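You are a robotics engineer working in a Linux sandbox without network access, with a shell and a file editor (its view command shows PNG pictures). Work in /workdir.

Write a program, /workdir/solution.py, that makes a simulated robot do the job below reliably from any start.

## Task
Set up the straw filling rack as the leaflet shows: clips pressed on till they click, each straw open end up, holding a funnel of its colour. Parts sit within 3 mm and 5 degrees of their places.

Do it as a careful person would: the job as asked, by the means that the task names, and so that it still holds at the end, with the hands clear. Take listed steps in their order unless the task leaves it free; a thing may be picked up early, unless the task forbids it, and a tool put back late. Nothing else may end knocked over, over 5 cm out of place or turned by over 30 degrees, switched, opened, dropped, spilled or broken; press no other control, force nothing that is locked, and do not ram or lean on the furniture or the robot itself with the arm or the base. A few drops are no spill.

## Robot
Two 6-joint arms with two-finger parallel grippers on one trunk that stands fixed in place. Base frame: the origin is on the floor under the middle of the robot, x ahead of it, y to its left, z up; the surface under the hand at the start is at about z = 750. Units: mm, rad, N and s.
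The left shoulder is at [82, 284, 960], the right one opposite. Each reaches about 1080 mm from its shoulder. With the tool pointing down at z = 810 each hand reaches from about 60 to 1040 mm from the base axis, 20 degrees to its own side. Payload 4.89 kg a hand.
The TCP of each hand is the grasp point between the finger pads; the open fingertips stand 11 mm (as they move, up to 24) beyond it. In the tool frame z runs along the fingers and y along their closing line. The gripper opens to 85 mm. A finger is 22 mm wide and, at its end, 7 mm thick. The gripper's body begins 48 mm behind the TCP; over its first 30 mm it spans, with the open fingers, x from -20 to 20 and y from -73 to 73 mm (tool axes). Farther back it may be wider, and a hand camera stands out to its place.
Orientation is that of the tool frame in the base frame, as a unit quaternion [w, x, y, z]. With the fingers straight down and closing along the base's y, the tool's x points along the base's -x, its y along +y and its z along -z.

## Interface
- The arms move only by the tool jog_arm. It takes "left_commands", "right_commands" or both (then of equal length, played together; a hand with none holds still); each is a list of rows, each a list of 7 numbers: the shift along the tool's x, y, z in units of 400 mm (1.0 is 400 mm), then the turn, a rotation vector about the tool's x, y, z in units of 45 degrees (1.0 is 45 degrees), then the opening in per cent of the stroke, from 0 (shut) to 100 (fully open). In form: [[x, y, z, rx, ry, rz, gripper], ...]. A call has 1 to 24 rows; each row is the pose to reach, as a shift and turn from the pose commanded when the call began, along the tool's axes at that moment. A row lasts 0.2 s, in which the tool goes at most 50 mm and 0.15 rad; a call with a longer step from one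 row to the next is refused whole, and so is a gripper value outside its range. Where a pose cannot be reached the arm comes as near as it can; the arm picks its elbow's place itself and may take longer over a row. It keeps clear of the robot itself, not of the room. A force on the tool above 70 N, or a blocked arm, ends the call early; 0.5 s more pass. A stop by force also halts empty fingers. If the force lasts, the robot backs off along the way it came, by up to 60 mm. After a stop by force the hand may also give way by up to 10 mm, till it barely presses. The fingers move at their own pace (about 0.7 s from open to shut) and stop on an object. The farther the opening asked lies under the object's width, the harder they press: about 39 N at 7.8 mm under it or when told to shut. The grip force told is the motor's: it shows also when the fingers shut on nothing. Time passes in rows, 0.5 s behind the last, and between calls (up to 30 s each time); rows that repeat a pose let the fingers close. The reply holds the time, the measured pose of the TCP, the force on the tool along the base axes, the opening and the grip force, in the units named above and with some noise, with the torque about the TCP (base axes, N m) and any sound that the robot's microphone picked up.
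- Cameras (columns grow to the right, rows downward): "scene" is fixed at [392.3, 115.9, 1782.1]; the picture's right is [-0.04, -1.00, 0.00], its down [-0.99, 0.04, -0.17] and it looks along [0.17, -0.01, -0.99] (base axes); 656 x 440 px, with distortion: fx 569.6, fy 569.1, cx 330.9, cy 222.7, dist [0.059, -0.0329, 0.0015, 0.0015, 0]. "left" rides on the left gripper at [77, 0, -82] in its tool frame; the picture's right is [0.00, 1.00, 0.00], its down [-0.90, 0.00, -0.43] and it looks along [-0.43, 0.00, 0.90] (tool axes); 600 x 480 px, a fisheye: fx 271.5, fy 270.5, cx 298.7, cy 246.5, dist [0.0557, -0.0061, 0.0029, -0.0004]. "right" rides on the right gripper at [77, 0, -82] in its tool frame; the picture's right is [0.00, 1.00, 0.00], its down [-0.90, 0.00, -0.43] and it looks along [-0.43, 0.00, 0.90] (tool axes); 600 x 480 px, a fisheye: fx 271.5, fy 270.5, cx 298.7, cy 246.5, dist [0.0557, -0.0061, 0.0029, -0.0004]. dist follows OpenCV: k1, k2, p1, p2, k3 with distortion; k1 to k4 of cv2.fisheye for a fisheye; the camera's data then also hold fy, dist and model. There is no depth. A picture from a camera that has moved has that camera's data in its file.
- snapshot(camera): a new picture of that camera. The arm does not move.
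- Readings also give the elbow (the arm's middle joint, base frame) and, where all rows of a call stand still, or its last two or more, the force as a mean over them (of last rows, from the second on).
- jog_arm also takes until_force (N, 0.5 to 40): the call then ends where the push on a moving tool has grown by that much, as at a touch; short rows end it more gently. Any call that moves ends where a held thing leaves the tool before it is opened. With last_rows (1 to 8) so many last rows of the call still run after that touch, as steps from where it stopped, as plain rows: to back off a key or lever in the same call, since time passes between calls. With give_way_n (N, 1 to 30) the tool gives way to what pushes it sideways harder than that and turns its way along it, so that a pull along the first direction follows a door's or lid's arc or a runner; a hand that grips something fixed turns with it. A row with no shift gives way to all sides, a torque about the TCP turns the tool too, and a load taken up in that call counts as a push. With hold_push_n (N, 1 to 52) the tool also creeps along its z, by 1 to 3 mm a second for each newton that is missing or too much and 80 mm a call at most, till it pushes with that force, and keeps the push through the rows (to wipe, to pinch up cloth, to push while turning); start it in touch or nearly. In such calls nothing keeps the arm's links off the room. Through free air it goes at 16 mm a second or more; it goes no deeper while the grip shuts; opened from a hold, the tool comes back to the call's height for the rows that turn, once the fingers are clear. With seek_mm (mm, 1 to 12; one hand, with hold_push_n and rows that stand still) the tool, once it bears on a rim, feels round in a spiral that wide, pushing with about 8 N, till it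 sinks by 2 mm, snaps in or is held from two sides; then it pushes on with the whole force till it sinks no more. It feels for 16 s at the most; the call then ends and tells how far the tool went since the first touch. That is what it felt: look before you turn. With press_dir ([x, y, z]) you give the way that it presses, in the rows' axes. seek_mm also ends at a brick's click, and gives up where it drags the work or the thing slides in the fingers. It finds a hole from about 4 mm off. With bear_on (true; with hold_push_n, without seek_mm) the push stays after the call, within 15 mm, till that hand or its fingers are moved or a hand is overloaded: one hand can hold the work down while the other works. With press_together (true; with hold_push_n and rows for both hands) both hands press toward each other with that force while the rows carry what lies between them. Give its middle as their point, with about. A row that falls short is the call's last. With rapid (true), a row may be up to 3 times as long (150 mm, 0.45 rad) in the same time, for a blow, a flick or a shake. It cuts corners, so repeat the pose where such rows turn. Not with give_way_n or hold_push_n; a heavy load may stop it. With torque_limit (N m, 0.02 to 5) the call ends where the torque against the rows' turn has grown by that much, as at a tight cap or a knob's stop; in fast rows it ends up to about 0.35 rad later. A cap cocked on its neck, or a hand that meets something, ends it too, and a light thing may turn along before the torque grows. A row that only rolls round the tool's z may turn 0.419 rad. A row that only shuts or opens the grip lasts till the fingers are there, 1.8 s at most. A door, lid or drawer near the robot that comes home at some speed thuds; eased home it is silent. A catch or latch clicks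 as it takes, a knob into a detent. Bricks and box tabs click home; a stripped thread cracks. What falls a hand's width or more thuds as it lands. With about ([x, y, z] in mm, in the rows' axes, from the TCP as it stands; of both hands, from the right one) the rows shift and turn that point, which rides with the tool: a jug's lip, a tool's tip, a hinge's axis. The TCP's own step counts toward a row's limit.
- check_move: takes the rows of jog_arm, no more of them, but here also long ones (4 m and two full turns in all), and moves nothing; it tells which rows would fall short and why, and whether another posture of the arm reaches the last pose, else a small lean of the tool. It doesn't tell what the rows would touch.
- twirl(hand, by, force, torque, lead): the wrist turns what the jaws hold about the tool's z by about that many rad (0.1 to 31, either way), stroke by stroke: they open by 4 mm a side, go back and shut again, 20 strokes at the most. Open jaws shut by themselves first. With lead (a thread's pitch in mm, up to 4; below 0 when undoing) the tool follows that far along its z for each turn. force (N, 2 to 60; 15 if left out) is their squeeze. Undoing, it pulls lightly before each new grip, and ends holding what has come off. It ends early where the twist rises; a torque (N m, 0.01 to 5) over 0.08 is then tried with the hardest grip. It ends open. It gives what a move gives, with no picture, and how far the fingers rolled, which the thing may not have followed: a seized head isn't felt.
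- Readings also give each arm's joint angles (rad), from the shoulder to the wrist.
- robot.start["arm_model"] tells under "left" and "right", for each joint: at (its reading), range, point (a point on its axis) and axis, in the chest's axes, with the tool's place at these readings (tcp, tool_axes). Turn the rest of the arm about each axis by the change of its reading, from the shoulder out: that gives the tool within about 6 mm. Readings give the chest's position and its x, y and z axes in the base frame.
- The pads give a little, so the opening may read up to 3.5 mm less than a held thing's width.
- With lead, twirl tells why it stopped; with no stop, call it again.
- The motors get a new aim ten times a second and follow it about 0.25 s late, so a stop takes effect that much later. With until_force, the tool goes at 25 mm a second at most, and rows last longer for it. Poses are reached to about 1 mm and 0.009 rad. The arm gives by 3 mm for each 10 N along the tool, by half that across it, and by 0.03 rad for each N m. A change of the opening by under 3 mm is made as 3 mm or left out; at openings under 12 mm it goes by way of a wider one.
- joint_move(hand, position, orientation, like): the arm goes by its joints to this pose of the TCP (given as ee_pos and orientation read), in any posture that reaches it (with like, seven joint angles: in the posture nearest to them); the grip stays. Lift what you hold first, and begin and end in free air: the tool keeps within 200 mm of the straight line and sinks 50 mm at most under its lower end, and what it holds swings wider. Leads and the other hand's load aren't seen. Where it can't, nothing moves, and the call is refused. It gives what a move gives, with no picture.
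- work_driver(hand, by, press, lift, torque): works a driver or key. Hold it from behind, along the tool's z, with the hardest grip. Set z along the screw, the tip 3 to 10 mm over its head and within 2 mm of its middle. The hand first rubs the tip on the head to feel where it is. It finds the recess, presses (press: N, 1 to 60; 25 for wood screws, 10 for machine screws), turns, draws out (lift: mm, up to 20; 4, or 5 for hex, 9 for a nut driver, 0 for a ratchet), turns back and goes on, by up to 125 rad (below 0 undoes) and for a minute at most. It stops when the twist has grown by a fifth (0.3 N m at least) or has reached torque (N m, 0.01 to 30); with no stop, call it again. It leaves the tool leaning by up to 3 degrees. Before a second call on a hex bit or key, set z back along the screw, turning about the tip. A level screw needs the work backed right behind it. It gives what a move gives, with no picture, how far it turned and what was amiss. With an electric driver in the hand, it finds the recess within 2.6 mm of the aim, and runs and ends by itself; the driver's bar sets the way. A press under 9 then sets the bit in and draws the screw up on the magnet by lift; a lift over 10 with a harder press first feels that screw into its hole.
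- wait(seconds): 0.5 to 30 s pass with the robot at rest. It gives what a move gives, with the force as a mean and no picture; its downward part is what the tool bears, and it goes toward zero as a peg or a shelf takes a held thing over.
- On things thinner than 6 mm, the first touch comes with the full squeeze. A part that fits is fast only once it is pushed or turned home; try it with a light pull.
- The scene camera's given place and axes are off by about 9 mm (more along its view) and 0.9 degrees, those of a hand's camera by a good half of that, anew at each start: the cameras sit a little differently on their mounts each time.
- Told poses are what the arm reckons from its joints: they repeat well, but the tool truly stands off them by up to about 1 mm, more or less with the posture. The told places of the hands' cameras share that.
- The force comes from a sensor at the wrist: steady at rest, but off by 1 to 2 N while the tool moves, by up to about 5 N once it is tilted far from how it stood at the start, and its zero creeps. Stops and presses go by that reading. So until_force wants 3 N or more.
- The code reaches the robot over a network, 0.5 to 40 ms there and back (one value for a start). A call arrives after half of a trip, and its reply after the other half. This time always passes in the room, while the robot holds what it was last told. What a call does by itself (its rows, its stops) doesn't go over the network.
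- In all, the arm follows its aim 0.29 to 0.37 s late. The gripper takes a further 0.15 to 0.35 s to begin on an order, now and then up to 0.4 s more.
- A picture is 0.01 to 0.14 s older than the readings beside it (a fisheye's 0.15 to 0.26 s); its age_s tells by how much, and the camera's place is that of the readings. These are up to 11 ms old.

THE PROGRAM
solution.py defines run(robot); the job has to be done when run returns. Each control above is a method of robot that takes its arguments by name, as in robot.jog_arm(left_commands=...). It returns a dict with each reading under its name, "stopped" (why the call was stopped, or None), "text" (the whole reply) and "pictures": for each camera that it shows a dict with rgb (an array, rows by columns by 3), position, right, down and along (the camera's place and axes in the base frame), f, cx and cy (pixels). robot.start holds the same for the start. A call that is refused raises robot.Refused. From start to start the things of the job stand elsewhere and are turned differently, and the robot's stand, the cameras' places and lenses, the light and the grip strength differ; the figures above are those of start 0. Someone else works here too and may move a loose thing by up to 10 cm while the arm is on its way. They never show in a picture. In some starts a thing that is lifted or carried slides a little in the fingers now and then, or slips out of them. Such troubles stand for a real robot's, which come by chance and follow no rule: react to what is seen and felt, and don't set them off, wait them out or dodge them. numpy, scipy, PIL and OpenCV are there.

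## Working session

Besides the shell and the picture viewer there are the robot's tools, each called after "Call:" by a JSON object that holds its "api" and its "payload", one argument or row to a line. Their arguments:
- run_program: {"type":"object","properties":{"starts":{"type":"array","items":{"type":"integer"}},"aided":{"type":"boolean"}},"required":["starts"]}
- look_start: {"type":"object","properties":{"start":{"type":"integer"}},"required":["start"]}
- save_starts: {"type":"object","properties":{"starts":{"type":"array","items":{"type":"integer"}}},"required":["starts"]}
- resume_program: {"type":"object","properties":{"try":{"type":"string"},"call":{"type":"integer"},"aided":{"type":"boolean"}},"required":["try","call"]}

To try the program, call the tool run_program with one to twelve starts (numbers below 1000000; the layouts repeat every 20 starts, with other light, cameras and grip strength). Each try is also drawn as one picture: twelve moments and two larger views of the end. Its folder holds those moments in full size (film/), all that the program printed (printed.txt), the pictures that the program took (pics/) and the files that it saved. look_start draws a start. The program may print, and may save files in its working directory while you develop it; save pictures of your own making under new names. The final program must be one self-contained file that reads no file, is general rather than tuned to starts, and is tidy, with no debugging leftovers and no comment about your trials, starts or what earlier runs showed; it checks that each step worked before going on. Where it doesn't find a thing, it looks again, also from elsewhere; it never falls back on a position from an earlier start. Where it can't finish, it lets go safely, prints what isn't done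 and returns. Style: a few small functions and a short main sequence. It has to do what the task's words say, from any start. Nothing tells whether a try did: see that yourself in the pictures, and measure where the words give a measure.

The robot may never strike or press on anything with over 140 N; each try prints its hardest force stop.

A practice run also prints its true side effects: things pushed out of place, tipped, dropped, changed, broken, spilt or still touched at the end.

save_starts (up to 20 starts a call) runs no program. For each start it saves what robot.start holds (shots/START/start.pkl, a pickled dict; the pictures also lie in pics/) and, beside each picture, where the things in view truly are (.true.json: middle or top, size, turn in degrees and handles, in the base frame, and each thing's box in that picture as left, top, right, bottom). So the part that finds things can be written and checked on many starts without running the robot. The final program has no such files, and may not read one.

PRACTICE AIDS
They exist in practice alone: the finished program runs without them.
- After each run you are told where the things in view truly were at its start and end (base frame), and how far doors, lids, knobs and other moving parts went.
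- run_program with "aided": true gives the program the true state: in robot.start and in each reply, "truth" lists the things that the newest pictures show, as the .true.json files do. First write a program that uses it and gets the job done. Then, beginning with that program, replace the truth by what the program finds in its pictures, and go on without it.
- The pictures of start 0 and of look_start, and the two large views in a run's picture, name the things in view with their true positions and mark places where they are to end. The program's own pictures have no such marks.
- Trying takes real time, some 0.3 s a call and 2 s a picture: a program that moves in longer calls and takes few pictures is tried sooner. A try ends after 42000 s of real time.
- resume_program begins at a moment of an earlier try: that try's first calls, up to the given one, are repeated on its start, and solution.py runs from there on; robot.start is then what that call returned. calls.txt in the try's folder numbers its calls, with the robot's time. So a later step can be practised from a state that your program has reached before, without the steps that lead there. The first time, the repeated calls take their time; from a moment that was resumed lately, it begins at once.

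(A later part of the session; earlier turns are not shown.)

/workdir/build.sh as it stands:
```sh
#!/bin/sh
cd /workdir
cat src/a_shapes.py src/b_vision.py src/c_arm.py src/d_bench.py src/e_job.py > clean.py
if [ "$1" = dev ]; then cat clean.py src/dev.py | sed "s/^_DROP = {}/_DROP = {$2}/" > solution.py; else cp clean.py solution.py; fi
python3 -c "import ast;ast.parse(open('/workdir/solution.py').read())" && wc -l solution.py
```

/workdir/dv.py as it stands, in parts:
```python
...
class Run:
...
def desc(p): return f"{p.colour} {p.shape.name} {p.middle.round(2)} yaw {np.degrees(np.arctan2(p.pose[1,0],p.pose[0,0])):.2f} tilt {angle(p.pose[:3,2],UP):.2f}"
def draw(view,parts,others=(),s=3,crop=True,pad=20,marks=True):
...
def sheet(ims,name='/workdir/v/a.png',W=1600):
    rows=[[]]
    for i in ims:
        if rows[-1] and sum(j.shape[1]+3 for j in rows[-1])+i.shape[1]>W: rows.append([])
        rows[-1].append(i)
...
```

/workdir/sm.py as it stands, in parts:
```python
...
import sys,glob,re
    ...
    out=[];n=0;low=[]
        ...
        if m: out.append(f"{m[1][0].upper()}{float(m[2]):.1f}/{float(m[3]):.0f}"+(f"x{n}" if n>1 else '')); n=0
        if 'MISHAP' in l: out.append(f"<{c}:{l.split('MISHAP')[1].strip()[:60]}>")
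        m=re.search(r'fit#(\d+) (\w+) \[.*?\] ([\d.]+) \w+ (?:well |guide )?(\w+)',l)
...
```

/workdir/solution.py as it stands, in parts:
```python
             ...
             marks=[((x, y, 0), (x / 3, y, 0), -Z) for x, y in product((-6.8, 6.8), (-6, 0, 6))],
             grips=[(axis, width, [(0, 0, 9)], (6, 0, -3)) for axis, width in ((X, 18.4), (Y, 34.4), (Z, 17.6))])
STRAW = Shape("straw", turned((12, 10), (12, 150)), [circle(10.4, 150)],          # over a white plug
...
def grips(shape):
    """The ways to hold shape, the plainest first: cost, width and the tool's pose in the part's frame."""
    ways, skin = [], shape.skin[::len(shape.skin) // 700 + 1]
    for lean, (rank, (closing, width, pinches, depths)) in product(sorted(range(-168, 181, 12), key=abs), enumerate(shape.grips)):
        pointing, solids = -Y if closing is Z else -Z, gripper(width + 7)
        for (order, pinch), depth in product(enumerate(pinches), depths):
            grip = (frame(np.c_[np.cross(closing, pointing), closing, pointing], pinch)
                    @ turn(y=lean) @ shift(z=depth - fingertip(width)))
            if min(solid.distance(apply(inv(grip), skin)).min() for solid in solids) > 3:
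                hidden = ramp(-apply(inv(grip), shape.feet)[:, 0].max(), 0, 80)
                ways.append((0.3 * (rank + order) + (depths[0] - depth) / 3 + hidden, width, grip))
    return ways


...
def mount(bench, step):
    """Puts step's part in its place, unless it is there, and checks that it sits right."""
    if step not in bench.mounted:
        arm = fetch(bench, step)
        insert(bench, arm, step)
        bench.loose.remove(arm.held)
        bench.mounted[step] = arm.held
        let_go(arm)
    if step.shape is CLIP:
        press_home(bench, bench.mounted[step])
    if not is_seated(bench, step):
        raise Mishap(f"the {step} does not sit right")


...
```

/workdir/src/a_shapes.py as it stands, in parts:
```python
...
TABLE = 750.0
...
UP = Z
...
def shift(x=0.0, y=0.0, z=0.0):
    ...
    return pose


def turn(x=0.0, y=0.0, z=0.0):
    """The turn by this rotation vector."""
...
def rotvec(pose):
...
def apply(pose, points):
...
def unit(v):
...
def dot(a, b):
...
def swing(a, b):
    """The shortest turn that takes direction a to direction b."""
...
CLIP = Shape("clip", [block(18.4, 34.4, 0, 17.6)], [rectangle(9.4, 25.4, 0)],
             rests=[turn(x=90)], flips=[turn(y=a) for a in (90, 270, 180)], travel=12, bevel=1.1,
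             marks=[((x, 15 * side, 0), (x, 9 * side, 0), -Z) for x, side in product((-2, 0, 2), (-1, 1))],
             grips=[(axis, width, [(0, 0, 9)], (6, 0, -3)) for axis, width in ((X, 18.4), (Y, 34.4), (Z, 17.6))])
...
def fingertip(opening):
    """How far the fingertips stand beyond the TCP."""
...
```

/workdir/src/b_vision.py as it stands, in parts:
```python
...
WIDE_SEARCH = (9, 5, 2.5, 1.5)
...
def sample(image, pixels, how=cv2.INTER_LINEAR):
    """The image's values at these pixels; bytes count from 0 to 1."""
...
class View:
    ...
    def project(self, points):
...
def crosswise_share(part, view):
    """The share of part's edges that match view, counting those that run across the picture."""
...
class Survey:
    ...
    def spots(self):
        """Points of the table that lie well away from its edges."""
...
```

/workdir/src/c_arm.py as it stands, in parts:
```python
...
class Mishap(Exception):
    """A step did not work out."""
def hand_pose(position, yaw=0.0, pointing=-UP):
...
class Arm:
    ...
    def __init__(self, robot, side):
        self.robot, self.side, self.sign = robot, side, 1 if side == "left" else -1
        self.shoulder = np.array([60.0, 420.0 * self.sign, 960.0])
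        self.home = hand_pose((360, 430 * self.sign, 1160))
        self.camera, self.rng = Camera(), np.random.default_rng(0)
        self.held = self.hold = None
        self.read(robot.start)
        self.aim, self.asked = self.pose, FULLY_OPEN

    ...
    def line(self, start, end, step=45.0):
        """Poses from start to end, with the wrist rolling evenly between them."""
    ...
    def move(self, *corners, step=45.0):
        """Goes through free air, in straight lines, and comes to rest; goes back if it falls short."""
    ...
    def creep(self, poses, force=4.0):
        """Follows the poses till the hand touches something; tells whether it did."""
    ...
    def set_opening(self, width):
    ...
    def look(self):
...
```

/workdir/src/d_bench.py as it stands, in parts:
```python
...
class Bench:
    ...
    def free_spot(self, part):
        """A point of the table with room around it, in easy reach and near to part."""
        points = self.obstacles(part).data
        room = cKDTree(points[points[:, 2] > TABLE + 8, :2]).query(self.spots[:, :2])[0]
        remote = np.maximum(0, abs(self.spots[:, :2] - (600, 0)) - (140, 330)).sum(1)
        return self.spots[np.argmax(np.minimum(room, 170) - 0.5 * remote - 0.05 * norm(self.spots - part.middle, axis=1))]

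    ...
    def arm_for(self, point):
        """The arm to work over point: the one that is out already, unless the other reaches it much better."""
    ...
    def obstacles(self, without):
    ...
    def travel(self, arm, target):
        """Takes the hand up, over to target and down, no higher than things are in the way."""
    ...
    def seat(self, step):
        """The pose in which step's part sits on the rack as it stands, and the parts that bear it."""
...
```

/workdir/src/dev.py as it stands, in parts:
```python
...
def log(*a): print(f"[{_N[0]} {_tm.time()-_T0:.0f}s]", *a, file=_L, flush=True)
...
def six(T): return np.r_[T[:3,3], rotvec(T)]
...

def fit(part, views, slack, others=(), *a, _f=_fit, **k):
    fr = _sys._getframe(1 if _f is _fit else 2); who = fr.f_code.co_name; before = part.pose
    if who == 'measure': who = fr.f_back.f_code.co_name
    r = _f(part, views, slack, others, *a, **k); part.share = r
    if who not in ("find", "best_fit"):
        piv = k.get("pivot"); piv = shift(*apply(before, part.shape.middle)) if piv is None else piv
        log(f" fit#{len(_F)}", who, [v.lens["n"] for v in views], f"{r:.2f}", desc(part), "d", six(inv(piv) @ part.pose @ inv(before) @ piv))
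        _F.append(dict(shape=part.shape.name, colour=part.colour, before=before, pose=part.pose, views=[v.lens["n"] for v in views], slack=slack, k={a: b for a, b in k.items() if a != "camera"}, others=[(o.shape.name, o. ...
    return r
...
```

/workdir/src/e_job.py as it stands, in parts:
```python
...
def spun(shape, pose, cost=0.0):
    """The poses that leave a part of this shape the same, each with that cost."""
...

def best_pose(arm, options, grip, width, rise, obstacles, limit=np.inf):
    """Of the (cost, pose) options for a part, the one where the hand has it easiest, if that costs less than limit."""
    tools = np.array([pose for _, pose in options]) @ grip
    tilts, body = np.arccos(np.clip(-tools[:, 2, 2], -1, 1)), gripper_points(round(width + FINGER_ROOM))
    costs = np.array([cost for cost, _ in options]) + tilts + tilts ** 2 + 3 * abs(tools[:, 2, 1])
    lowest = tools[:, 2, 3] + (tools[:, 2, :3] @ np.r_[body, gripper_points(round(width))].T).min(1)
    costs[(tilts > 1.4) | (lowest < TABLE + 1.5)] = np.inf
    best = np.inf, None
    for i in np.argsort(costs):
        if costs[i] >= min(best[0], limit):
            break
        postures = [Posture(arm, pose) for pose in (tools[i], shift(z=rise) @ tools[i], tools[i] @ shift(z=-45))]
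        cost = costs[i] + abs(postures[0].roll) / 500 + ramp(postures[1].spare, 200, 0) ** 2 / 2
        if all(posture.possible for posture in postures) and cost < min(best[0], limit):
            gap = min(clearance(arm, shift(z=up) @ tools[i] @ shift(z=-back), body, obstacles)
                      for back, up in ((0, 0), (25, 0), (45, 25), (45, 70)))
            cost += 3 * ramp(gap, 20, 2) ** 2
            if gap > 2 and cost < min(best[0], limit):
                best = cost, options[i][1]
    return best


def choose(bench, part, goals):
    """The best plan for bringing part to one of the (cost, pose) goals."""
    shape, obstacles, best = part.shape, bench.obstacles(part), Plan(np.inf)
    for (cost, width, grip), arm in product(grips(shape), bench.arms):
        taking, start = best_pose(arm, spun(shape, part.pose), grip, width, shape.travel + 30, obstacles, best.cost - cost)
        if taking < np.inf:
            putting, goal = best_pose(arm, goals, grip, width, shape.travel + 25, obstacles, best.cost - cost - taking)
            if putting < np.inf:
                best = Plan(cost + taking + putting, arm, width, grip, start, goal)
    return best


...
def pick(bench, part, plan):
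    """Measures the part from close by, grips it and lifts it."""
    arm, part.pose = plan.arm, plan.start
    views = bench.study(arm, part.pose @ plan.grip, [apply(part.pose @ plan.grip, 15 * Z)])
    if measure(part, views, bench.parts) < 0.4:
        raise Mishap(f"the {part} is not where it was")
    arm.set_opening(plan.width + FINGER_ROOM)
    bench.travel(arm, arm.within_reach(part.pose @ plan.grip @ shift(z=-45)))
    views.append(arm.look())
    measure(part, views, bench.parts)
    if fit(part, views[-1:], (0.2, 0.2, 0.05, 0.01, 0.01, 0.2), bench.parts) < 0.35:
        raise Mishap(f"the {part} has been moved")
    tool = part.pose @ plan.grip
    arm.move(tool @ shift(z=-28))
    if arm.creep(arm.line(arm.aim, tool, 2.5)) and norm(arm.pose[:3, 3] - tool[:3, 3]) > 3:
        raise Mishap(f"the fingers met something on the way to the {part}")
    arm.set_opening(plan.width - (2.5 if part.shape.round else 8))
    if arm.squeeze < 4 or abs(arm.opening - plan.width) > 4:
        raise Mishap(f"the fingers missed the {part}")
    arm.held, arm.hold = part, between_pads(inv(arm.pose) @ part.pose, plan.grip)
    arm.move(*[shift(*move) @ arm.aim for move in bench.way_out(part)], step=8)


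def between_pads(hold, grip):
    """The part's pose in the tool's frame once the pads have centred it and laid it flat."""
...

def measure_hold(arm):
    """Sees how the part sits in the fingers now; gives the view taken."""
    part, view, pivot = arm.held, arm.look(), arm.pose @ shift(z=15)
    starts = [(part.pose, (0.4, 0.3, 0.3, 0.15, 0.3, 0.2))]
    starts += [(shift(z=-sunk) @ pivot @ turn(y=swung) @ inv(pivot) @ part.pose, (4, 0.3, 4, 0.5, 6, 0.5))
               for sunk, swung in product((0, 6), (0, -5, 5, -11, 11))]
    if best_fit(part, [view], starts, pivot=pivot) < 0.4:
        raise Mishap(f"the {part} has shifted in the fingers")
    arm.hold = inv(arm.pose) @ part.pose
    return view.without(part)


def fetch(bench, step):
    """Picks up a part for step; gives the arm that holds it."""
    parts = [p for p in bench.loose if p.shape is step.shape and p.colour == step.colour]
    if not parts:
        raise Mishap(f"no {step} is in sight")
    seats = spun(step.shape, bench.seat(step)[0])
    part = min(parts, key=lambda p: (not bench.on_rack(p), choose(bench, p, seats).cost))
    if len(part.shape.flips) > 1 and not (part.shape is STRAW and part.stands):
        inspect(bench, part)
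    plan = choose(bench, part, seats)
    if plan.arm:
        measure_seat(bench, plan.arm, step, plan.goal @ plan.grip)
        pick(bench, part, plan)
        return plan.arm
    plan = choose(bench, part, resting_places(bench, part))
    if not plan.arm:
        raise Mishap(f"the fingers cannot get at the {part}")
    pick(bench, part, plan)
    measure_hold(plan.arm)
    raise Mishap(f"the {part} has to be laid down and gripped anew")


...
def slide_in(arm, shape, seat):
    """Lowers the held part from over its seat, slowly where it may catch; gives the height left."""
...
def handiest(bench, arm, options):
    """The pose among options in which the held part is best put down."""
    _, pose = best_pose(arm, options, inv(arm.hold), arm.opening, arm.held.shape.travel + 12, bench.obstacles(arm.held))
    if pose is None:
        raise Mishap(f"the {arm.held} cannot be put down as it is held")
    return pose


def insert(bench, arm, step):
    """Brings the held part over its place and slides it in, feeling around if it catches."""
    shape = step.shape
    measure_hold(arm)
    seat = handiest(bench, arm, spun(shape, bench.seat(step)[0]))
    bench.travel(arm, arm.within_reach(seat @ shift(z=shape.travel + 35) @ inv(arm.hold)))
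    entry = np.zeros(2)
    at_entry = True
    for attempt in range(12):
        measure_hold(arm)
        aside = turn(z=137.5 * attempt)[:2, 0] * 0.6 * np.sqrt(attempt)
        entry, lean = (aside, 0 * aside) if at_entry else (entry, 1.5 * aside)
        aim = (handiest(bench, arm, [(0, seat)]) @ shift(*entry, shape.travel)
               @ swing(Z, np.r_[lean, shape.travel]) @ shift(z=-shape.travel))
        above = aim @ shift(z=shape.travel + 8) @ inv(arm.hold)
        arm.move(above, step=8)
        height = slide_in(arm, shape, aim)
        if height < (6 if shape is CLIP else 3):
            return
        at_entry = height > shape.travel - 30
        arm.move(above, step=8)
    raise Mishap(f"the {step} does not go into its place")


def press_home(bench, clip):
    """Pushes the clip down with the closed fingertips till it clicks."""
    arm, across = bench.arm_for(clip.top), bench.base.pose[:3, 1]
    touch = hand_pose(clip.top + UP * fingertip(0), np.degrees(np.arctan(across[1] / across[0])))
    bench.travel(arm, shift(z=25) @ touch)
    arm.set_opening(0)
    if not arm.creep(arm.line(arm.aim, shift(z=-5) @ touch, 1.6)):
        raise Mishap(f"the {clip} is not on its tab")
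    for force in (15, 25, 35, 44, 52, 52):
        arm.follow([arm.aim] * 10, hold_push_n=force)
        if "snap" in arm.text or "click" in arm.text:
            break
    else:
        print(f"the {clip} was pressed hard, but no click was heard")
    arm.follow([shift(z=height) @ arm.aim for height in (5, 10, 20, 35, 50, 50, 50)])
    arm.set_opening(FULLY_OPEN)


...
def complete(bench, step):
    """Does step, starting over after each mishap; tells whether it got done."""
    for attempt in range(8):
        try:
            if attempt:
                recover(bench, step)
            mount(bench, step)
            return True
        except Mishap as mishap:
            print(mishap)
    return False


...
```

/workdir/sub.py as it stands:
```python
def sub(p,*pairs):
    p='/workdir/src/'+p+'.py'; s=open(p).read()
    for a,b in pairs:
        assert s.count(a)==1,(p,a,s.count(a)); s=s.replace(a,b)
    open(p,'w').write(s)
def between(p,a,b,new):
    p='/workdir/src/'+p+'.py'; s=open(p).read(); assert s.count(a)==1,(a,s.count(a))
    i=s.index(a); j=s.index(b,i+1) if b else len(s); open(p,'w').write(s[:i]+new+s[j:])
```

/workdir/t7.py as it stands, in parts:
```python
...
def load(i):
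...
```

```bash
cd /workdir && cat > e2.py <<'E'
from sub import *
sub('c_arm',("self.held = self.hold = None","self.held = self.hold = self.gripped = None"))
sub('d_bench',("remote = np.maximum(0, abs(self.spots[:, :2] - (600, 0)) - (140, 330)).sum(1)","remote = np.maximum(0, abs(self.spots[:, :2] - (630, 0)) - (130, 380)).sum(1)"),
 ("np.minimum(room, 170) - 0.5 * remote","np.minimum(room, 170) - remote"))
sub('e_job',
 ("def best_pose(arm, options, grip, width, rise, obstacles, limit=np.inf):","def best_pose(arm, options, grip, width, rise, obstacles, limit=np.inf, margin=3.0):"),
 ("costs[(tilts > 1.4) | (lowest < TABLE + 1.5)] = np.inf","costs[(tilts > 1.55 - 0.05 * margin) | (lowest < TABLE + margin / 2)] = np.inf"),
 ("if gap > 2 and cost","if gap > margin and cost"),
 ('''"""The best plan for bringing part to one of the (cost, pose) goals."""''','''"""The best plan for bringing part to one of the (cost, pose) goals; after failures others get their turn."""'''),
 ("""        taking, start = best_pose(arm, spun(shape, part.pose)""","""        cost += max(0, bench.failures - 1) * arm.rng.uniform(0, 2)
        taking, start = best_pose(arm, spun(shape, part.pose)"""),
 ("""    if arm.squeeze < 4 or abs(arm.opening - plan.width) > 4:
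""","""    if arm.squeeze < 9:
        arm.set_opening(arm.asked - 3.2)
    if arm.squeeze < 4 or abs(arm.opening - plan.width) > 4.5:
"""),
 ("    arm.held, arm.hold = part, between_pads(inv(arm.pose) @ part.pose, plan.grip)\n","    arm.held = part\n    arm.hold = arm.gripped = between_pads(inv(arm.pose) @ part.pose, plan.grip)\n"),
 ("""    _, pose = best_pose(arm, options, inv(arm.hold), arm.opening, arm.held.shape.travel + 12, bench.obstacles(arm.held))
""","""    rise, obstacles = arm.held.shape.travel + 12, bench.obstacles(arm.held)
    _, pose = best_pose(arm, options, inv(arm.hold), arm.opening, rise, obstacles, margin=1)
"""))
between('e_job','def measure_hold','def fetch','''def measure_hold(arm, doubt=0):
    """Sees how the part sits in the fingers now. The more doubt, the sooner it is taken to have slid."""
    part, view, pivot = arm.held, arm.look(), arm.pose @ shift(z=15)

    def slid(sunk, swung):
        trial = replace(part, pose=shift(z=-sunk) @ pivot @ turn(y=swung) @ inv(pivot) @ part.pose)
        fit(trial, [view], (1.5, 0.3, 4, 0.3, 5, 0.3), pivot=pivot, reaches=WIDE_SEARCH)
        change = inv(pivot) @ trial.pose @ inv(part.pose) @ pivot
        return crosswise_share(trial, view) - 0.006 * (norm(change[:3, 3]) + norm(rotvec(change))), trial.pose

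    part.pose = arm.pose @ arm.gripped
    fit(part, [view], (0.4, 0.3, 0.5, 0.15, 0.3, 0.2), pivot=pivot)
    unmoved = crosswise_share(part, view)
    if unmoved < 0.45 + 0.1 * doubt:
        share, pose = max((slid(*start) for start in product((0, 5, 10), (0, -6, 6))), key=lambda pair: pair[0])
        if share > unmoved + 0.22:
            part.pose, arm.gripped = pose, inv(arm.pose) @ pose
    arm.hold = inv(arm.pose) @ part.pose


''')
between('e_job','    entry = np.zeros(2)','    for force in','''    entry, at_entry = np.zeros(2), True
    for attempt in range(9):
        measure_hold(arm, attempt)
        aside = turn(z=137.5 * attempt)[:2, 0] * 0.7 * np.sqrt(attempt)
        entry, lean = (aside, 0 * aside) if at_entry else (entry, 1.5 * aside)
        aim = (handiest(bench, arm, [(0, seat)]) @ shift(*entry, shape.travel)
               @ swing(Z, np.r_[lean, shape.travel]) @ shift(z=-shape.travel))
        above = aim @ shift(z=shape.travel + 8) @ inv(arm.hold)
        arm.move(above, step=8)
        height = slide_in(arm, shape, aim)
        if height < 7.5:
            return
        at_entry = height > shape.travel - 30
        arm.move(above, step=8)
    raise Mishap(f"the {step} does not go into its place")


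def press_home(bench, step):
    """Pushes step's clip down with the closed fingertips till it clicks."""
    top, across = apply(bench.seat(step)[0], Z * CLIP.height), bench.base.pose[:3, 1]
    arm = bench.arm_for(top)
    touch = hand_pose(top + UP * fingertip(0), np.degrees(np.arctan(across[1] / across[0])))
    bench.travel(arm, shift(z=35) @ touch)
    arm.set_opening(0)
    arm.creep(arm.line(arm.aim, shift(z=-2) @ touch, 1.6))
''')
sub('e_job',('print(f"the {clip} was pressed hard','print(f"the {step} was pressed hard'),
 ("""    for attempt in range(8):
        try:
            if attempt:
""","""    for bench.failures in range(8):
        try:
            if bench.failures:
"""))
sub('dev',("""def fit(part, views, slack, others=(), *a, _f=_fit, **k):
    fr = _sys._getframe(1 if _f is _fit else 2); who = fr.f_code.co_name; before = part.pose
    if who == 'measure': who = fr.f_back.f_code.co_name
    r = _f(part, views, slack, others, *a, **k); part.share = r
    if who not in ("find", "best_fit"):
""","""_measure = measure
def measure(part, views, others): return fit(part, views, None, others, _f=lambda p, v, s, o: _measure(p, v, o))
_mh = measure_hold
def measure_hold(arm, doubt=0):
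    g = arm.gripped; _mh(arm, doubt)
    if g is not arm.gripped: log("SLID", arm.held, six(shift(z=-15) @ arm.gripped @ inv(g) @ shift(z=15)))
def fit(part, views, slack, others=(), *a, _f=_fit, **k):
    fr = _sys._getframe(1 if _f is _fit else 2); who = fr.f_code.co_name; before = part.pose
    r = _f(part, views, slack, others, *a, **k); part.share = r
    if who not in ("find", "measure", "slid"):
        if who == "measure_hold": who += f"_{crosswise_share(part, views[0]) * 100:.0f}"
"""))
E
python3 e2.py && ./build.sh dev && sed -i "s/        if 'MISHAP' in l/        if 'SLID ' in l: out.append('{'+c+re.sub(' +',' ',l.split('SLID')[1].strip())+'}')\n        if 'MISHAP' in l/" sm.py && time python3 t21.py
```

```text
1404 solution.py
82.02734279632568 18 413
blue well bar left cost 4.14 w 32 tip [0. 0. 3.] lean 0 tilts [1, 0] goal tilt 0 22s
    tilt 90 right cost 7.06 w 32 tip [0. 0. 9.] lean -12 tilts [78, 12] goal tilt 0 21s
    tilt 90 VIA right cost 7.72 w 18 tip [2. 4. 9.] lean 180 tilts [24, 66] goal tilt 90 1s
    tilt 180 VIA right cost 9.57 w 32 tip [-0.  0. 13.] lean 168 tilts [12, 78] goal tilt 90 2s
white upright left cost 0.94 w 8 tip [ 0.  0. 96.] lean 0 tilts [0, 0] goal tilt 0 3s
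white upright left cost 1.65 w 60 tip [ 0.  0. 84.] lean 0 tilts [0, 0] goal tilt 0 0s
    tilt 90 right cost 9.99 w 60 tip [-5.  0. 58.] lean -48 tilts [42, 48] goal tilt 0 2s
    tilt 90 right cost 5.36 w 8 tip [  0. -10. 102.] lean -60 tilts [30, 60] goal tilt 0 0s
white guide plate left cost 4.50 w 44 tip [0. 0. 3.] lean -12 tilts [12, 12] goal tilt 0 3s
blue clip right cost 4.90 w 18.4 tip [0. 0. 9.] lean -12 tilts [11, 12] goal tilt 0 5s
blue clip right cost 7.93 w 18.4 tip [0. 0. 9.] lean 36 tilts [36, 36] goal tilt 0 0s
    tilt 90 right cost 8.51 w 18.4 tip [ 0.  2. 11.] lean -48 tilts [42, 48] goal tilt 0 1s
    tilt 90 right cost 8.25 w 34.4 tip [-2.  0. 11.] lean -36 tilts [54, 36] goal tilt 0 1s
    tilt 90 VIA right cost 8.71 w 34.4 tip [-6.  0. 10.] lean 96 tilts [6, 6] goal tilt 90 1s
    tilt 180 VIA right cost 9.12 w 18.4 tip [0. 0. 9.] lean 144 tilts [36, 54] goal tilt 90 1s
red straw left cost 0.56 w 12 tip [  0.   0. 123.] lean 0 tilts [0, 0] goal tilt 0 4s
red straw left cost 0.64 w 12 tip [  0.   0. 123.] lean 0 tilts [0, 0] goal tilt 0 1s
yellow straw left cost 0.32 w 12 tip [  0.   0. 123.] lean 0 tilts [0, 0] goal tilt 0 8s
yellow straw left cost 2.69 w 12 tip [  0.   0. 123.] lean 0 tilts [0, 0] goal tilt 0 7s
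green straw left cost 0.38 w 12 tip [  0.   0. 123.] lean 0 tilts [0, 0] goal tilt 0 4s
green straw left cost 2.03 w 12 tip [  0.   0. 123.] lean 0 tilts [0, 0] goal tilt 0 3s
    tilt 90 right cost 7.71 w 12 tip [  0.   0. 135.] lean -72 tilts [18, 72] goal tilt 0 5s
    tilt 180 VIA right cost 8.91 w 12 tip [-0.  0. 62.] lean 180 tilts [0, 0] goal tilt 180 27s
red funnel left cost 0.15 w 32 tip [ 0.  0. 31.] lean 0 tilts [1, 0] goal tilt 0 3s
red funnel left cost 0.74 w 32 tip [ 0.  0. 31.] lean 0 tilts [1, 0] goal tilt 0 1s
yellow funnel right cost 0.75 w 32 tip [ 0.  0. 31.] lean 0 tilts [1, 0] goal tilt 0 2s
yellow funnel right cost 1.52 w 32 tip [ 1.  0. 31.] lean -12 tilts [12, 12] goal tilt 0 1s
green funnel left cost 0.29 w 32 tip [ 0.  0. 31.] lean 0 tilts [1, 0] goal tilt 0 1s
green funnel right cost 0.31 w 32 tip [ 0.  0. 31.] lean 0 tilts [1, 0] goal tilt 0 1s
    tilt 70 right cost 2.18 w 32 tip [ 4.  0. 32.] lean -36 tilts [34, 36] goal tilt 0 1s
    tilt 95 right cost 3.23 w 32 tip [ 5.  0. 33.] lean -48 tilts [47, 48] goal tilt 0 1s
    tilt 180 VIA right cost 11.01 w 8 tip [4. 0. 8.] lean -132 tilts [48, 37] goal tilt 95 3s
[ 500. -120.  750.]
real	3m40.660s
user	4m0.027s
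sys	0m4.023s
```

```bash
cd /workdir && top -bn1 | head -12 | tail -6; python3 - <<'E'
from sub import *
sub('a_shapes',("[(0, 0, 9)], (6, 0, -3))","[(0, 0, 9)], (5, 0, -3))"))
sub('e_job',("0.3 * (rank + order) +","1.5 * rank + 0.3 * order +"))
sub('e_job',("press_home(bench, bench.mounted[step])","press_home(bench, step)"))
E
./build.sh dev; python3 -m pyflakes solution.py 2>/dev/null | head
```

```text
  PID USER      PR  NI    VIRT    RES    SHR S  %CPU  %MEM     TIME+ COMMAND
  443 root      20   0   20208  13976   5040 S   4.9   0.3   0:52.73 python3.13
    1 root      10 -10   65408  13216   9960 S   0.0   0.3   0:52.21 process_a+
    2 root      20   0       0      0      0 S   0.0   0.0   0:00.00 kthreadd
    3 root      20   0       0      0      0 S   0.0   0.0   0:00.00 pool_work+
    4 root       0 -20       0      0      0 I   0.0   0.0   0:00.00 kworker/R+
1404 solution.py
```

Call:
{"api": "run_program", "payload": {
  "starts": [31,34,28,30],
  "aided": true
}}

```text
start 31: the program ran to its end; ended at 1744 s after 835 calls; force stops 0; side effects: none; picture: runs/019_start31/film.png
truly, at the start (base frame, mm): filling rack base middle [649.0, 75.0, 767.0], turned -172.0 degrees; well bar middle [838.0, 7.0, 773.0], turned -91.0 degrees; guide plate middle [931.0, 20.0, 768.0], turned -90.0 degrees; white upright middle [899.0, 270.0, 820.0], turned -103.0 degrees; white upright middle [888.0, 222.0, 820.0], turned -103.0 degrees; red straw middle [751.0, 277.0, 832.0], turned -66.0 degrees; red funnel middle [869.0, -173.0, 772.0], turned 167.0 degrees; red straw middle [695.0, 296.0, 832.0], turned -66.0 degrees; red funnel middle [598.0, -85.0, 772.0], turned 82.0 degrees; yellow straw middle [727.0, 222.0, 832.0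], turned -66.0 degrees; yellow funnel middle [944.0, -181.0, 772.0], turned -112.0 degrees; yellow straw middle [735.0, 313.0, 832.0], turned -66.0 degrees; yellow funnel middle [920.0, -377.0, 772.0], turned 35.0 degrees; green straw middle [711.0, 259.0, 832.0], turned -66.0 degrees; green funnel middle [974.0, -254.0, 772.0], turned -144.0 degrees; green straw middle [768.0, 240.0, 832.0], turned -66.0 degrees
truly, at the end (base frame, mm): filling rack base middle [649.0, 75.0, 767.0], turned -172.0 degrees; well bar middle [650.0, 75.0, 781.0], turned 8.0 degrees; guide plate middle [650.0, 75.0, 866.0], turned 8.0 degrees; white upright middle [780.0, 93.0, 819.0], turned -172.0 degrees; white upright middle [518.0, 57.0, 819.0], turned -172.0 degrees; red straw middle [707.0, 83.0, 851.0], turned -117.0 degrees; red funnel middle [707.0, 82.0, 930.0], turned 169.0 degrees; red straw middle [744.0, 88.0, 851.0], turned -49.0 degrees; red funnel middle [745.0, 88.0, 930.0], turned 96.0 degrees; yellow straw middle [631.0, 72.0, 851.0], turned 17.0 degrees; yellow funnel middle [669.0, 77.0, 930.0], turned -104.0 degrees; yellow straw middle [669.0, 77.0, 851.0], turned -131.0 degrees; yellow funnel middle [631.0, 72.0, 930.0], turned 156.0 degrees; green straw middle [556.0, 62.0, 851.0], turned -62.0 degrees; green funnel middle [556.0, 62.0, 930.0], turned 167.0 degrees; green straw middle [594.0, 68.0, 851.0], turned -52.0 degrees
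the green funnel slipped out of the fingers
the green funnel has to be laid down and gripped anew
The rack is set up.

start 34: the program ran to its end; ended at 1665 s after 777 calls; force stops 0; side effects: none; picture: runs/019_start34/film.png
truly, at the start (base frame, mm): filling rack base middle [763.0, 30.0, 767.0], turned -89.0 degrees; well bar middle [866.0, -14.0, 773.0], turned 89.0 degrees; guide plate middle [929.0, 37.0, 768.0], turned -87.0 degrees; white upright middle [926.0, 288.0, 820.0], turned -115.0 degrees; white upright middle [905.0, 242.0, 820.0], turned -115.0 degrees; red straw middle [642.0, 182.0, 832.0], turned -54.0 degrees; red funnel middle [883.0, -256.0, 772.0], turned 158.0 degrees; red straw middle [583.0, 189.0, 832.0], turned -54.0 degrees; red funnel middle [842.0, -196.0, 772.0], turned 146.0 degrees; yellow straw middle [630.0, 124.0, 832.0], turned -54.0 degrees; yellow funnel middle [599.0, -267.0, 772.0], turned -127.0 degrees; yellow straw middle [619.0, 215.0, 832.0], turned -54.0 degrees; yellow funnel middle [583.0, -9.0, 772.0], turned 121.0 degrees; green straw middle [606.0, 157.0, 832.0], turned -54.0 degrees; green funnel middle [939.0, -333.0, 772.0], turned -46.0 degrees; green straw middle [666.0, 150.0, 832.0], turned -54.0 degrees
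truly, at the end (base frame, mm): filling rack base middle [763.0, 30.0, 767.0], turned -89.0 degrees; well bar middle [763.0, 30.0, 781.0], turned 91.0 degrees; guide plate middle [764.0, 30.0, 866.0], turned -89.0 degrees; white upright middle [766.0, -102.0, 819.0], turned 91.0 degrees; white upright middle [762.0, 162.0, 819.0], turned 91.0 degrees; red straw middle [763.0, 86.0, 851.0], turned -76.0 degrees; red funnel middle [762.0, 86.0, 930.0], turned -36.0 degrees; red straw middle [762.0, 124.0, 851.0], turned -126.0 degrees; red funnel middle [762.0, 124.0, 930.0], turned -140.0 degrees; yellow straw middle [764.0, 10.0, 851.0], turned -28.0 degrees; yellow funnel middle [764.0, 10.0, 930.0], turned -32.0 degrees; yellow straw middle [763.0, 48.0, 851.0], turned -126.0 degrees; yellow funnel middle [763.0, 48.0, 930.0], turned 64.0 degrees; green straw middle [765.0, -65.0, 851.0], turned 43.0 degrees; green funnel middle [765.0, -66.0, 930.0], turned 118.0 degrees; green straw middle [765.0, -27.0, 851.0], turned -134.0 degrees
The rack is set up.

start 28: the program ran to its end; ended at 2201 s after 1020 calls; force stops 0; side effects: none; picture: runs/019_start28/film.png
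truly, at the start (base frame, mm): filling rack base middle [496.0, 267.0, 767.0], turned -171.0 degrees; well bar middle [717.0, 199.0, 773.0], turned -89.0 degrees; guide plate middle [795.0, 200.0, 768.0], turned -89.0 degrees; white upright middle [703.0, 492.0, 820.0], turned -87.0 degrees; white upright middle [706.0, 442.0, 820.0], turned -87.0 degrees; red straw middle [570.0, 425.0, 832.0], turned -119.0 degrees; red funnel middle [605.0, -1.0, 761.0], turned 53.0 degrees; red straw middle [551.0, 481.0, 832.0], turned -119.0 degrees; red funnel middle [778.0, -173.0, 772.0], turned -38.0 degrees; yellow straw middle [513.0, 411.0, 832.0], turned -119.0 degrees; yellow funnel middle [675.0, -28.0, 772.0], turned -121.0 degrees; yellow straw middle [590.0, 460.0, 832.0], turned -119.0 degrees; yellow funnel middle [397.0, -161.0, 772.0], turned 5.0 degrees; green straw middle [532.0, 446.0, 832.0], turned -119.0 degrees; green funnel middle [799.0, -12.0, 772.0], turned -19.0 degrees; green straw middle [551.0, 390.0, 832.0], turned -119.0 degrees
truly, at the end (base frame, mm): filling rack base middle [496.0, 267.0, 767.0], turned -171.0 degrees; well bar middle [497.0, 267.0, 781.0], turned -171.0 degrees; guide plate middle [497.0, 266.0, 866.0], turned 9.0 degrees; white upright middle [366.0, 246.0, 819.0], turned -171.0 degrees; white upright middle [627.0, 287.0, 819.0], turned -171.0 degrees; red straw middle [554.0, 275.0, 851.0], turned 151.0 degrees; red funnel middle [554.0, 275.0, 930.0], turned 46.0 degrees; red straw middle [591.0, 281.0, 851.0], turned -137.0 degrees; red funnel middle [591.0, 281.0, 930.0], turned -18.0 degrees; yellow straw middle [478.0, 264.0, 851.0], turned -82.0 degrees; yellow funnel middle [516.0, 270.0, 930.0], turned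 -84.0 degrees; yellow straw middle [516.0, 270.0, 851.0], turned -159.0 degrees; yellow funnel middle [478.0, 263.0, 930.0], turned 62.0 degrees; green straw middle [441.0, 258.0, 851.0], turned -58.0 degrees; green funnel middle [404.0, 253.0, 930.0], turned 17.0 degrees; green straw middle [403.0, 253.0, 851.0], turned -167.0 degrees
the blue clip slipped out of the fingers
the blue clip has to be laid down and gripped anew
the blue clip does not go into its place
The rack is set up.

start 30: the program ran to its end; ended at 2178 s after 1004 calls; force stops 0; side effects: none; picture: runs/019_start30/film.png
truly, at the start (base frame, mm): filling rack base middle [431.0, 139.0, 767.0], turned 171.0 degrees; well bar middle [442.0, -55.0, 759.0], turned 123.0 degrees; guide plate middle [712.0, 34.0, 768.0], turned -93.0 degrees; white upright middle [669.0, 305.0, 820.0], turned -100.0 degrees; white upright middle [660.0, 255.0, 820.0], turned -100.0 degrees; red straw middle [479.0, 306.0, 832.0], turned -57.0 degrees; red funnel middle [635.0, -116.0, 772.0], turned -148.0 degrees; red straw middle [420.0, 316.0, 832.0], turned -57.0 degrees; red funnel middle [438.0, -383.0, 772.0], turned 132.0 degrees; yellow straw middle [463.0, 249.0, 832.0], turned -57.0 degrees; yellow funnel middle [540.0, -366.0, 772.0], turned 33.0 degrees; yellow straw middle [457.0, 340.0, 832.0], turned -57.0 degrees; yellow funnel middle [489.0, -210.0, 761.0], turned 64.0 degrees; green straw middle [442.0, 283.0, 832.0], turned -57.0 degrees; green funnel middle [693.0, -151.0, 772.0], turned -99.0 degrees; green straw middle [500.0, 273.0, 832.0], turned -57.0 degrees
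truly, at the end (base frame, mm): filling rack base middle [431.0, 139.0, 767.0], turned 171.0 degrees; well bar middle [431.0, 139.0, 781.0], turned 171.0 degrees; guide plate middle [431.0, 139.0, 866.0], turned -9.0 degrees; white upright middle [561.0, 118.0, 819.0], turned 171.0 degrees; white upright middle [301.0, 160.0, 819.0], turned -9.0 degrees; red straw middle [338.0, 154.0, 851.0], turned -131.0 degrees; red funnel middle [375.0, 148.0, 930.0], turned 58.0 degrees; red straw middle [376.0, 148.0, 851.0], turned -3.0 degrees; red funnel middle [338.0, 154.0, 930.0], turned -166.0 degrees; yellow straw middle [413.0, 142.0, 851.0], turned -156.0 degrees; yellow funnel middle [413.0, 142.0, 930.0], turned 72.0 degrees; yellow straw middle [450.0, 136.0, 851.0], turned -169.0 degrees; yellow funnel middle [450.0, 135.0, 930.0], turned -121.0 degrees; green straw middle [525.0, 124.0, 851.0], turned 14.0 degrees; green funnel middle [525.0, 124.0, 930.0], turned 27.0 degrees; green straw middle [488.0, 130.0, 851.0], turned -75.0 degrees
the red funnel has been moved
the red funnel slipped out of the fingers
the yellow funnel does not go into its place
the green funnel slipped out of the fingers
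The rack is set up.
```

```bash
cd /workdir && python3 sm.py 19 0.4
```

```text
019_start28 B0.2/0x2 {118white upright [-0.24 0.41 4.15 0.12 -0.07 0.08]} U0.4/0 U0.3/0 P0.5/0 C0.9/0x2 <286:the blue clip slipped out of the fingers> C0.1/0 <349:the blue clip has to be laid down and gripped anew> C1.0/0 {434blue clip [ 3.21 -0. -2.78 0.01 0.51 -0.03]} <497:the blue clip does not go into its place> C0.3/0x9 C0.5/0x2 S0.5/0 S1.1/0 S0.7/0 S0.4/0 S0.7/0 S0.6/0 F1.0/1 F1.1/1 F0.8/1 F0.6/1 F0.9/0 F1.3/0 F0.8/0 F1.4/0 F0.5/1 F0.9/2 F0.6/1 F1.1/0 
   LOW #66mount-clip.00 #76mount-clip.00 #97mount-clip.00 #187hold_-funnel.34
019_start30 B0.3/0 U0.1/0 U0.2/0 P0.7/0 C0.9/0x2 C0.9/0 S0.2/0 S1.0/0 S1.0/0 S0.6/1 S0.8/0 S0.2/0 <509:the red funnel has been moved> F0.5/0 <575:the red funnel slipped out of the fingers> F0.8/1 F0.6/1 F0.6/1 F1.1/1 {727yellow funnel [ 0.09 0.32 -4.49 0.01 1.11 0.01]} <783:the yellow funnel does not go into its place> F0.7/0x9 F1.3/1 <875:the green funnel slipped out of the fingers> F1.2/0 F1.3/1 F0.3/0 F0.6/1 F0.7/1 F0.8/1 F0.9/1 F0.8/0 F0.3/0 
   LOW #130pick-funnel.00 #134mount-funnel.10 #156hold_-funnel.35 #188mount-funnel.13 #195hold_-funnel.38 #207mount-funnel.06
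019_start31 {81blue well bar [0.2 0.74 4.29 0.01 0.22 0.07]} B0.7/0 U0.3/0 {145white upright [0.58 0.68 5.33 0.01 0.12 0.03]} U0.1/0 {179white guide plate [-0.36 0.52 1.11 -0.03 6.01 0.2 ]} P0.8/0 C0.7/0 C0.7/1 S1.2/0 S0.8/0 S0.7/0 S0.6/0 S0.6/0 S0.9/0 F1.7/1 F1.0/1 F0.5/1 F0.3/0 F1.1/0 <679:the green funnel slipped out of the fingers> F1.0/0 <734:the green funnel has to be laid down and gripped anew> F1.0/0 F1.2/1 F1.4/0 F1.0/1 F0.8/1 F0.8/1 F1.1/1 F1.1/0 
   LOW #36hold_-plate.21 #184mount-funnel.10 #192mount-funnel.12
019_start34 B0.1/0 U0.2/0 U0.2/0 P0.7/0 {238blue clip [ 1.01 0.24 -2.36 -0. 1.82 0.02]} C1.2/0x4 C0.8/0 S0.9/0 S1.1/0 S0.6/1 S0.8/0 S0.8/0 S0.3/1 F1.1/1 F1.0/0 F1.0/2 F0.9/1 F0.9/0 F1.1/1 F1.2/0 F0.9/1 F0.9/1 F1.1/0 F0.9/1 F1.7/0 
   LOW #184hold_-funnel.33
```

View /workdir/runs/019_start30/film.png

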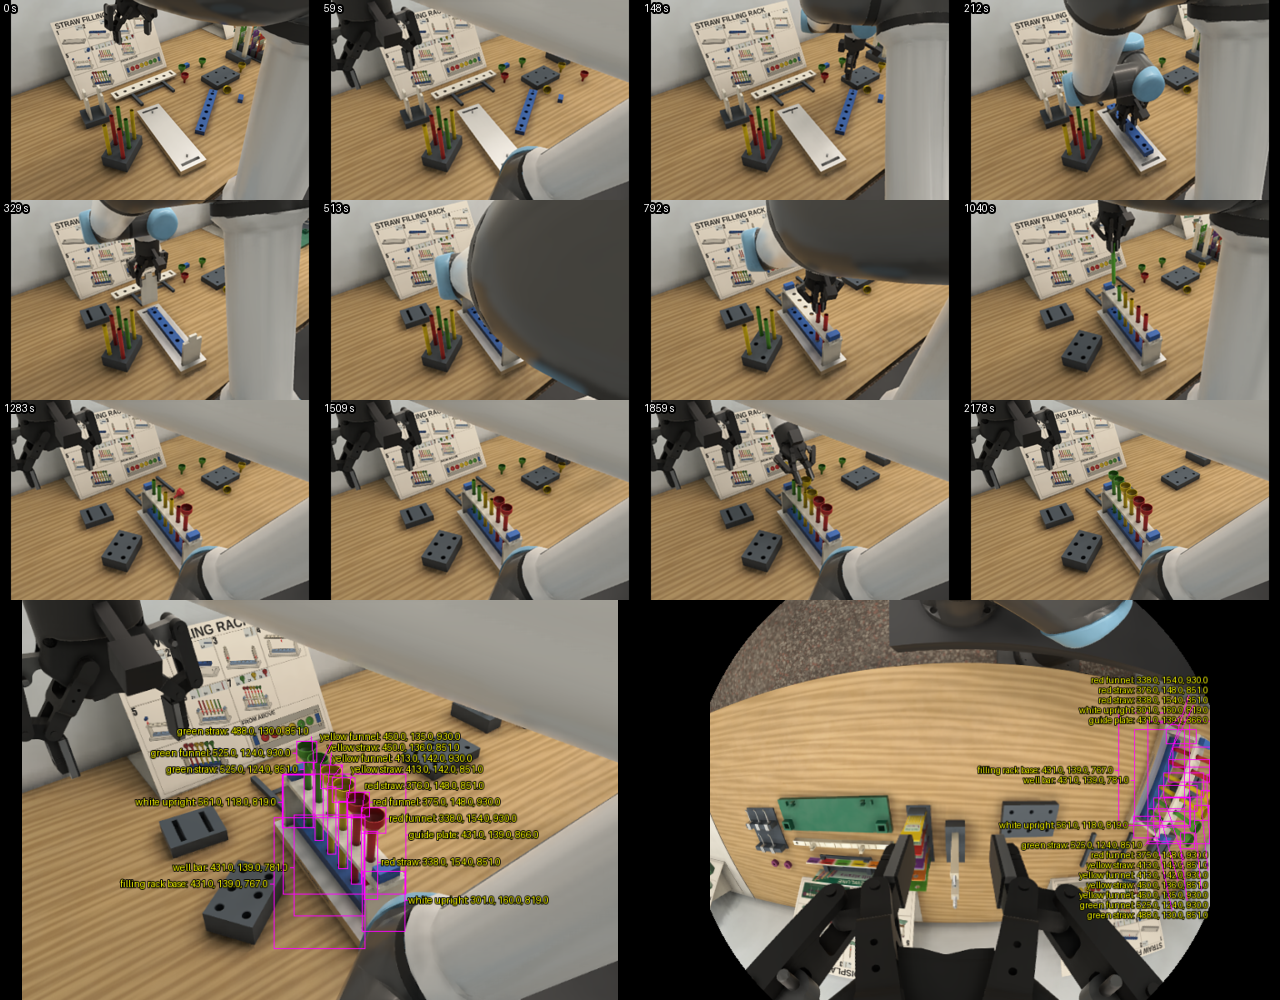

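```bash
cd /workdir && python3 - <<'E'
import json,glob
for i in range(20):
    f=sorted(glob.glob(f'shots/{i}/pics/*scene*.true.json'))
    d=json.load(open(f[0])); T=d if isinstance(d,list) else d.get('things',d)
    b=[t for t in T if 'base' in t.get('name','')]
    print(i,[(t.get('middle'),t.get('turn',t.get('turn_deg',[v for k,v in t.items() if 'turn' in k]))) for t in b],end=' | ')
E
ls v | head -50; cat > t30.py <<'E'
from dv import *
R=Run('19_30'); p=R.fit(1)[0]
sheet([draw(R.view(i),[p],s=1.5,marks=False,pad=8) for i in range(14,22)],W=1400)
E
python3 t30.py
```

```text
0 [(None, [])] | 1 [(None, [])] | 2 [(None, [])] | 3 [(None, [])] | 4 [(None, [])] | 5 [(None, [])] | 6 [(None, [])] | 7 [(None, [])] | 8 [(None, [])] | 9 [(None, [])] | 10 [(None, [])] | 11 [(None, [])] | 12 [(None, [])] | 13 [(None, [])] | 14 [(None, [])] | 15 [(None, [])] | 16 [(None, [])] | 17 [(None, [])] | 18 [(None, [])] | 19 [(None, [])] | a.png
b.png
m0.png
m12.png
m18.png
m6.png
o1.txt
o2.txt
s0.pkl
s1.pkl
s10.pkl
s11.pkl
s12.pkl
s15.pkl
s18.pkl
s2.pkl
```

View /workdir/v/a.png

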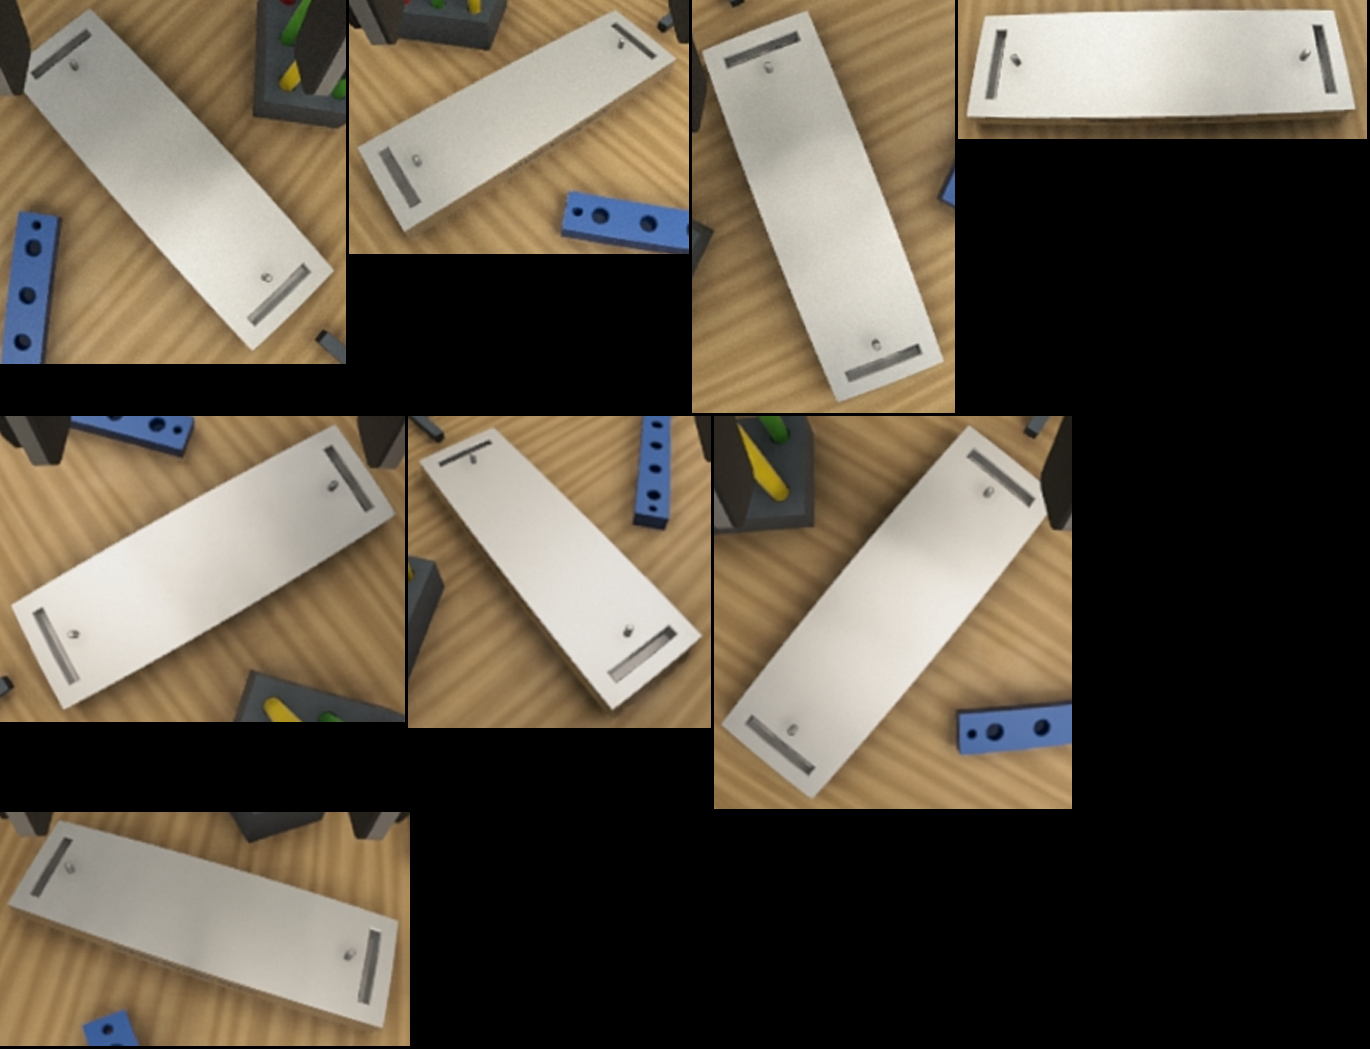

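```bash
cd /workdir && cat > t31.py <<'E'
from dv import *
ims=[]
for name in sys.argv[1:]:
  R=Run(name); p=R.fit(1)[0]; print(name,desc(p))
  for s in (-1,1):
    x,z=np.meshgrid(np.arange(-155,155,.5)*-s,np.arange(25,-3,-.5)); P=apply(p.pose,np.stack([x,0*x+45*s,z],-1)); n=p.pose[:3,1]*s; c=apply(p.pose,(0,45*s,11)); sc=[]
    for i,d in enumerate(R.V):
        e=np.array(d['pic']['position']); r=e-c
        if np.dot(unit(-r),d['pic']['along'])>.6: sc.append((unit(r)@n/norm(r),i))
    k=0
    for q,i in sorted(sc)[::-1]:
        v=R.view(i); u=v.project(P)
        if sample(v.clear,u).mean()<.7: continue
        im=(sample(v.rgb,u,cv2.INTER_CUBIC)[...,::-1]*255*1.4).clip(0,255).astype(np.uint8); ims.append(im); print(s,i,round(q*271,2),end='; '); k+=1
        if k==4: break
sheet(ims,W=1300)
E
python3 t31.py 19_30 19_34 19_31; ls shots/0 shots/0/pics; head -c 400 shots/0/pics/000_scene.true.json
```

```text
19_30 white base [430.34 139.   760.96] yaw -9.13 tilt 0.01
-1 23 0.62; -1 199 0.6; -1 201 0.46; -1 202 0.4; 1 146 0.45; 1 109 0.42; 1 44 0.39; 1 41 0.39; 19_34 white base [762.74  29.65 759.98] yaw -89.16 tilt 0.03
-1 192 0.63; -1 148 0.39; -1 101 0.39; -1 146 0.39; 1 64 0.65; 1 63 0.58; 1 61 0.33; 1 62 0.27; 19_31 white base [649.93  74.33 761.31] yaw -172.20 tilt 0.03
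-1 100 0.52; -1 99 0.5; -1 145 0.45; -1 144 0.43; 1 188 0.64; 1 191 0.63; 1 190 0.6; 1 23 0.55; shots/0:
pics
start.pkl

shots/0/pics:
000_left.json
000_left.png
000_left.true.json
000_right.json
000_right.png
000_right.true.json
000_scene.json
000_scene.png
000_scene.true.json
{"time_s": 0.0, "things": [{"name": "filling rack base", "centre": [550.0, 127.0, 767.0], "size": [300.0, 90.0, 34.0], "yaw": -88.0, "tilt": 0, "foot_top_z": [750.0, 784.0], "box": [240, 211, 412, 271]}, {"name": "well bar", "centre": [644.0, 106.0, 773.0], "size": [244.0, 32.0, 18.0], "yaw": -87.0, "tilt": 0, "foot_top_z": [764.0, 782.0], "box": [266, 172, 404, 203]}, {"name": "guide plate", "cen
```

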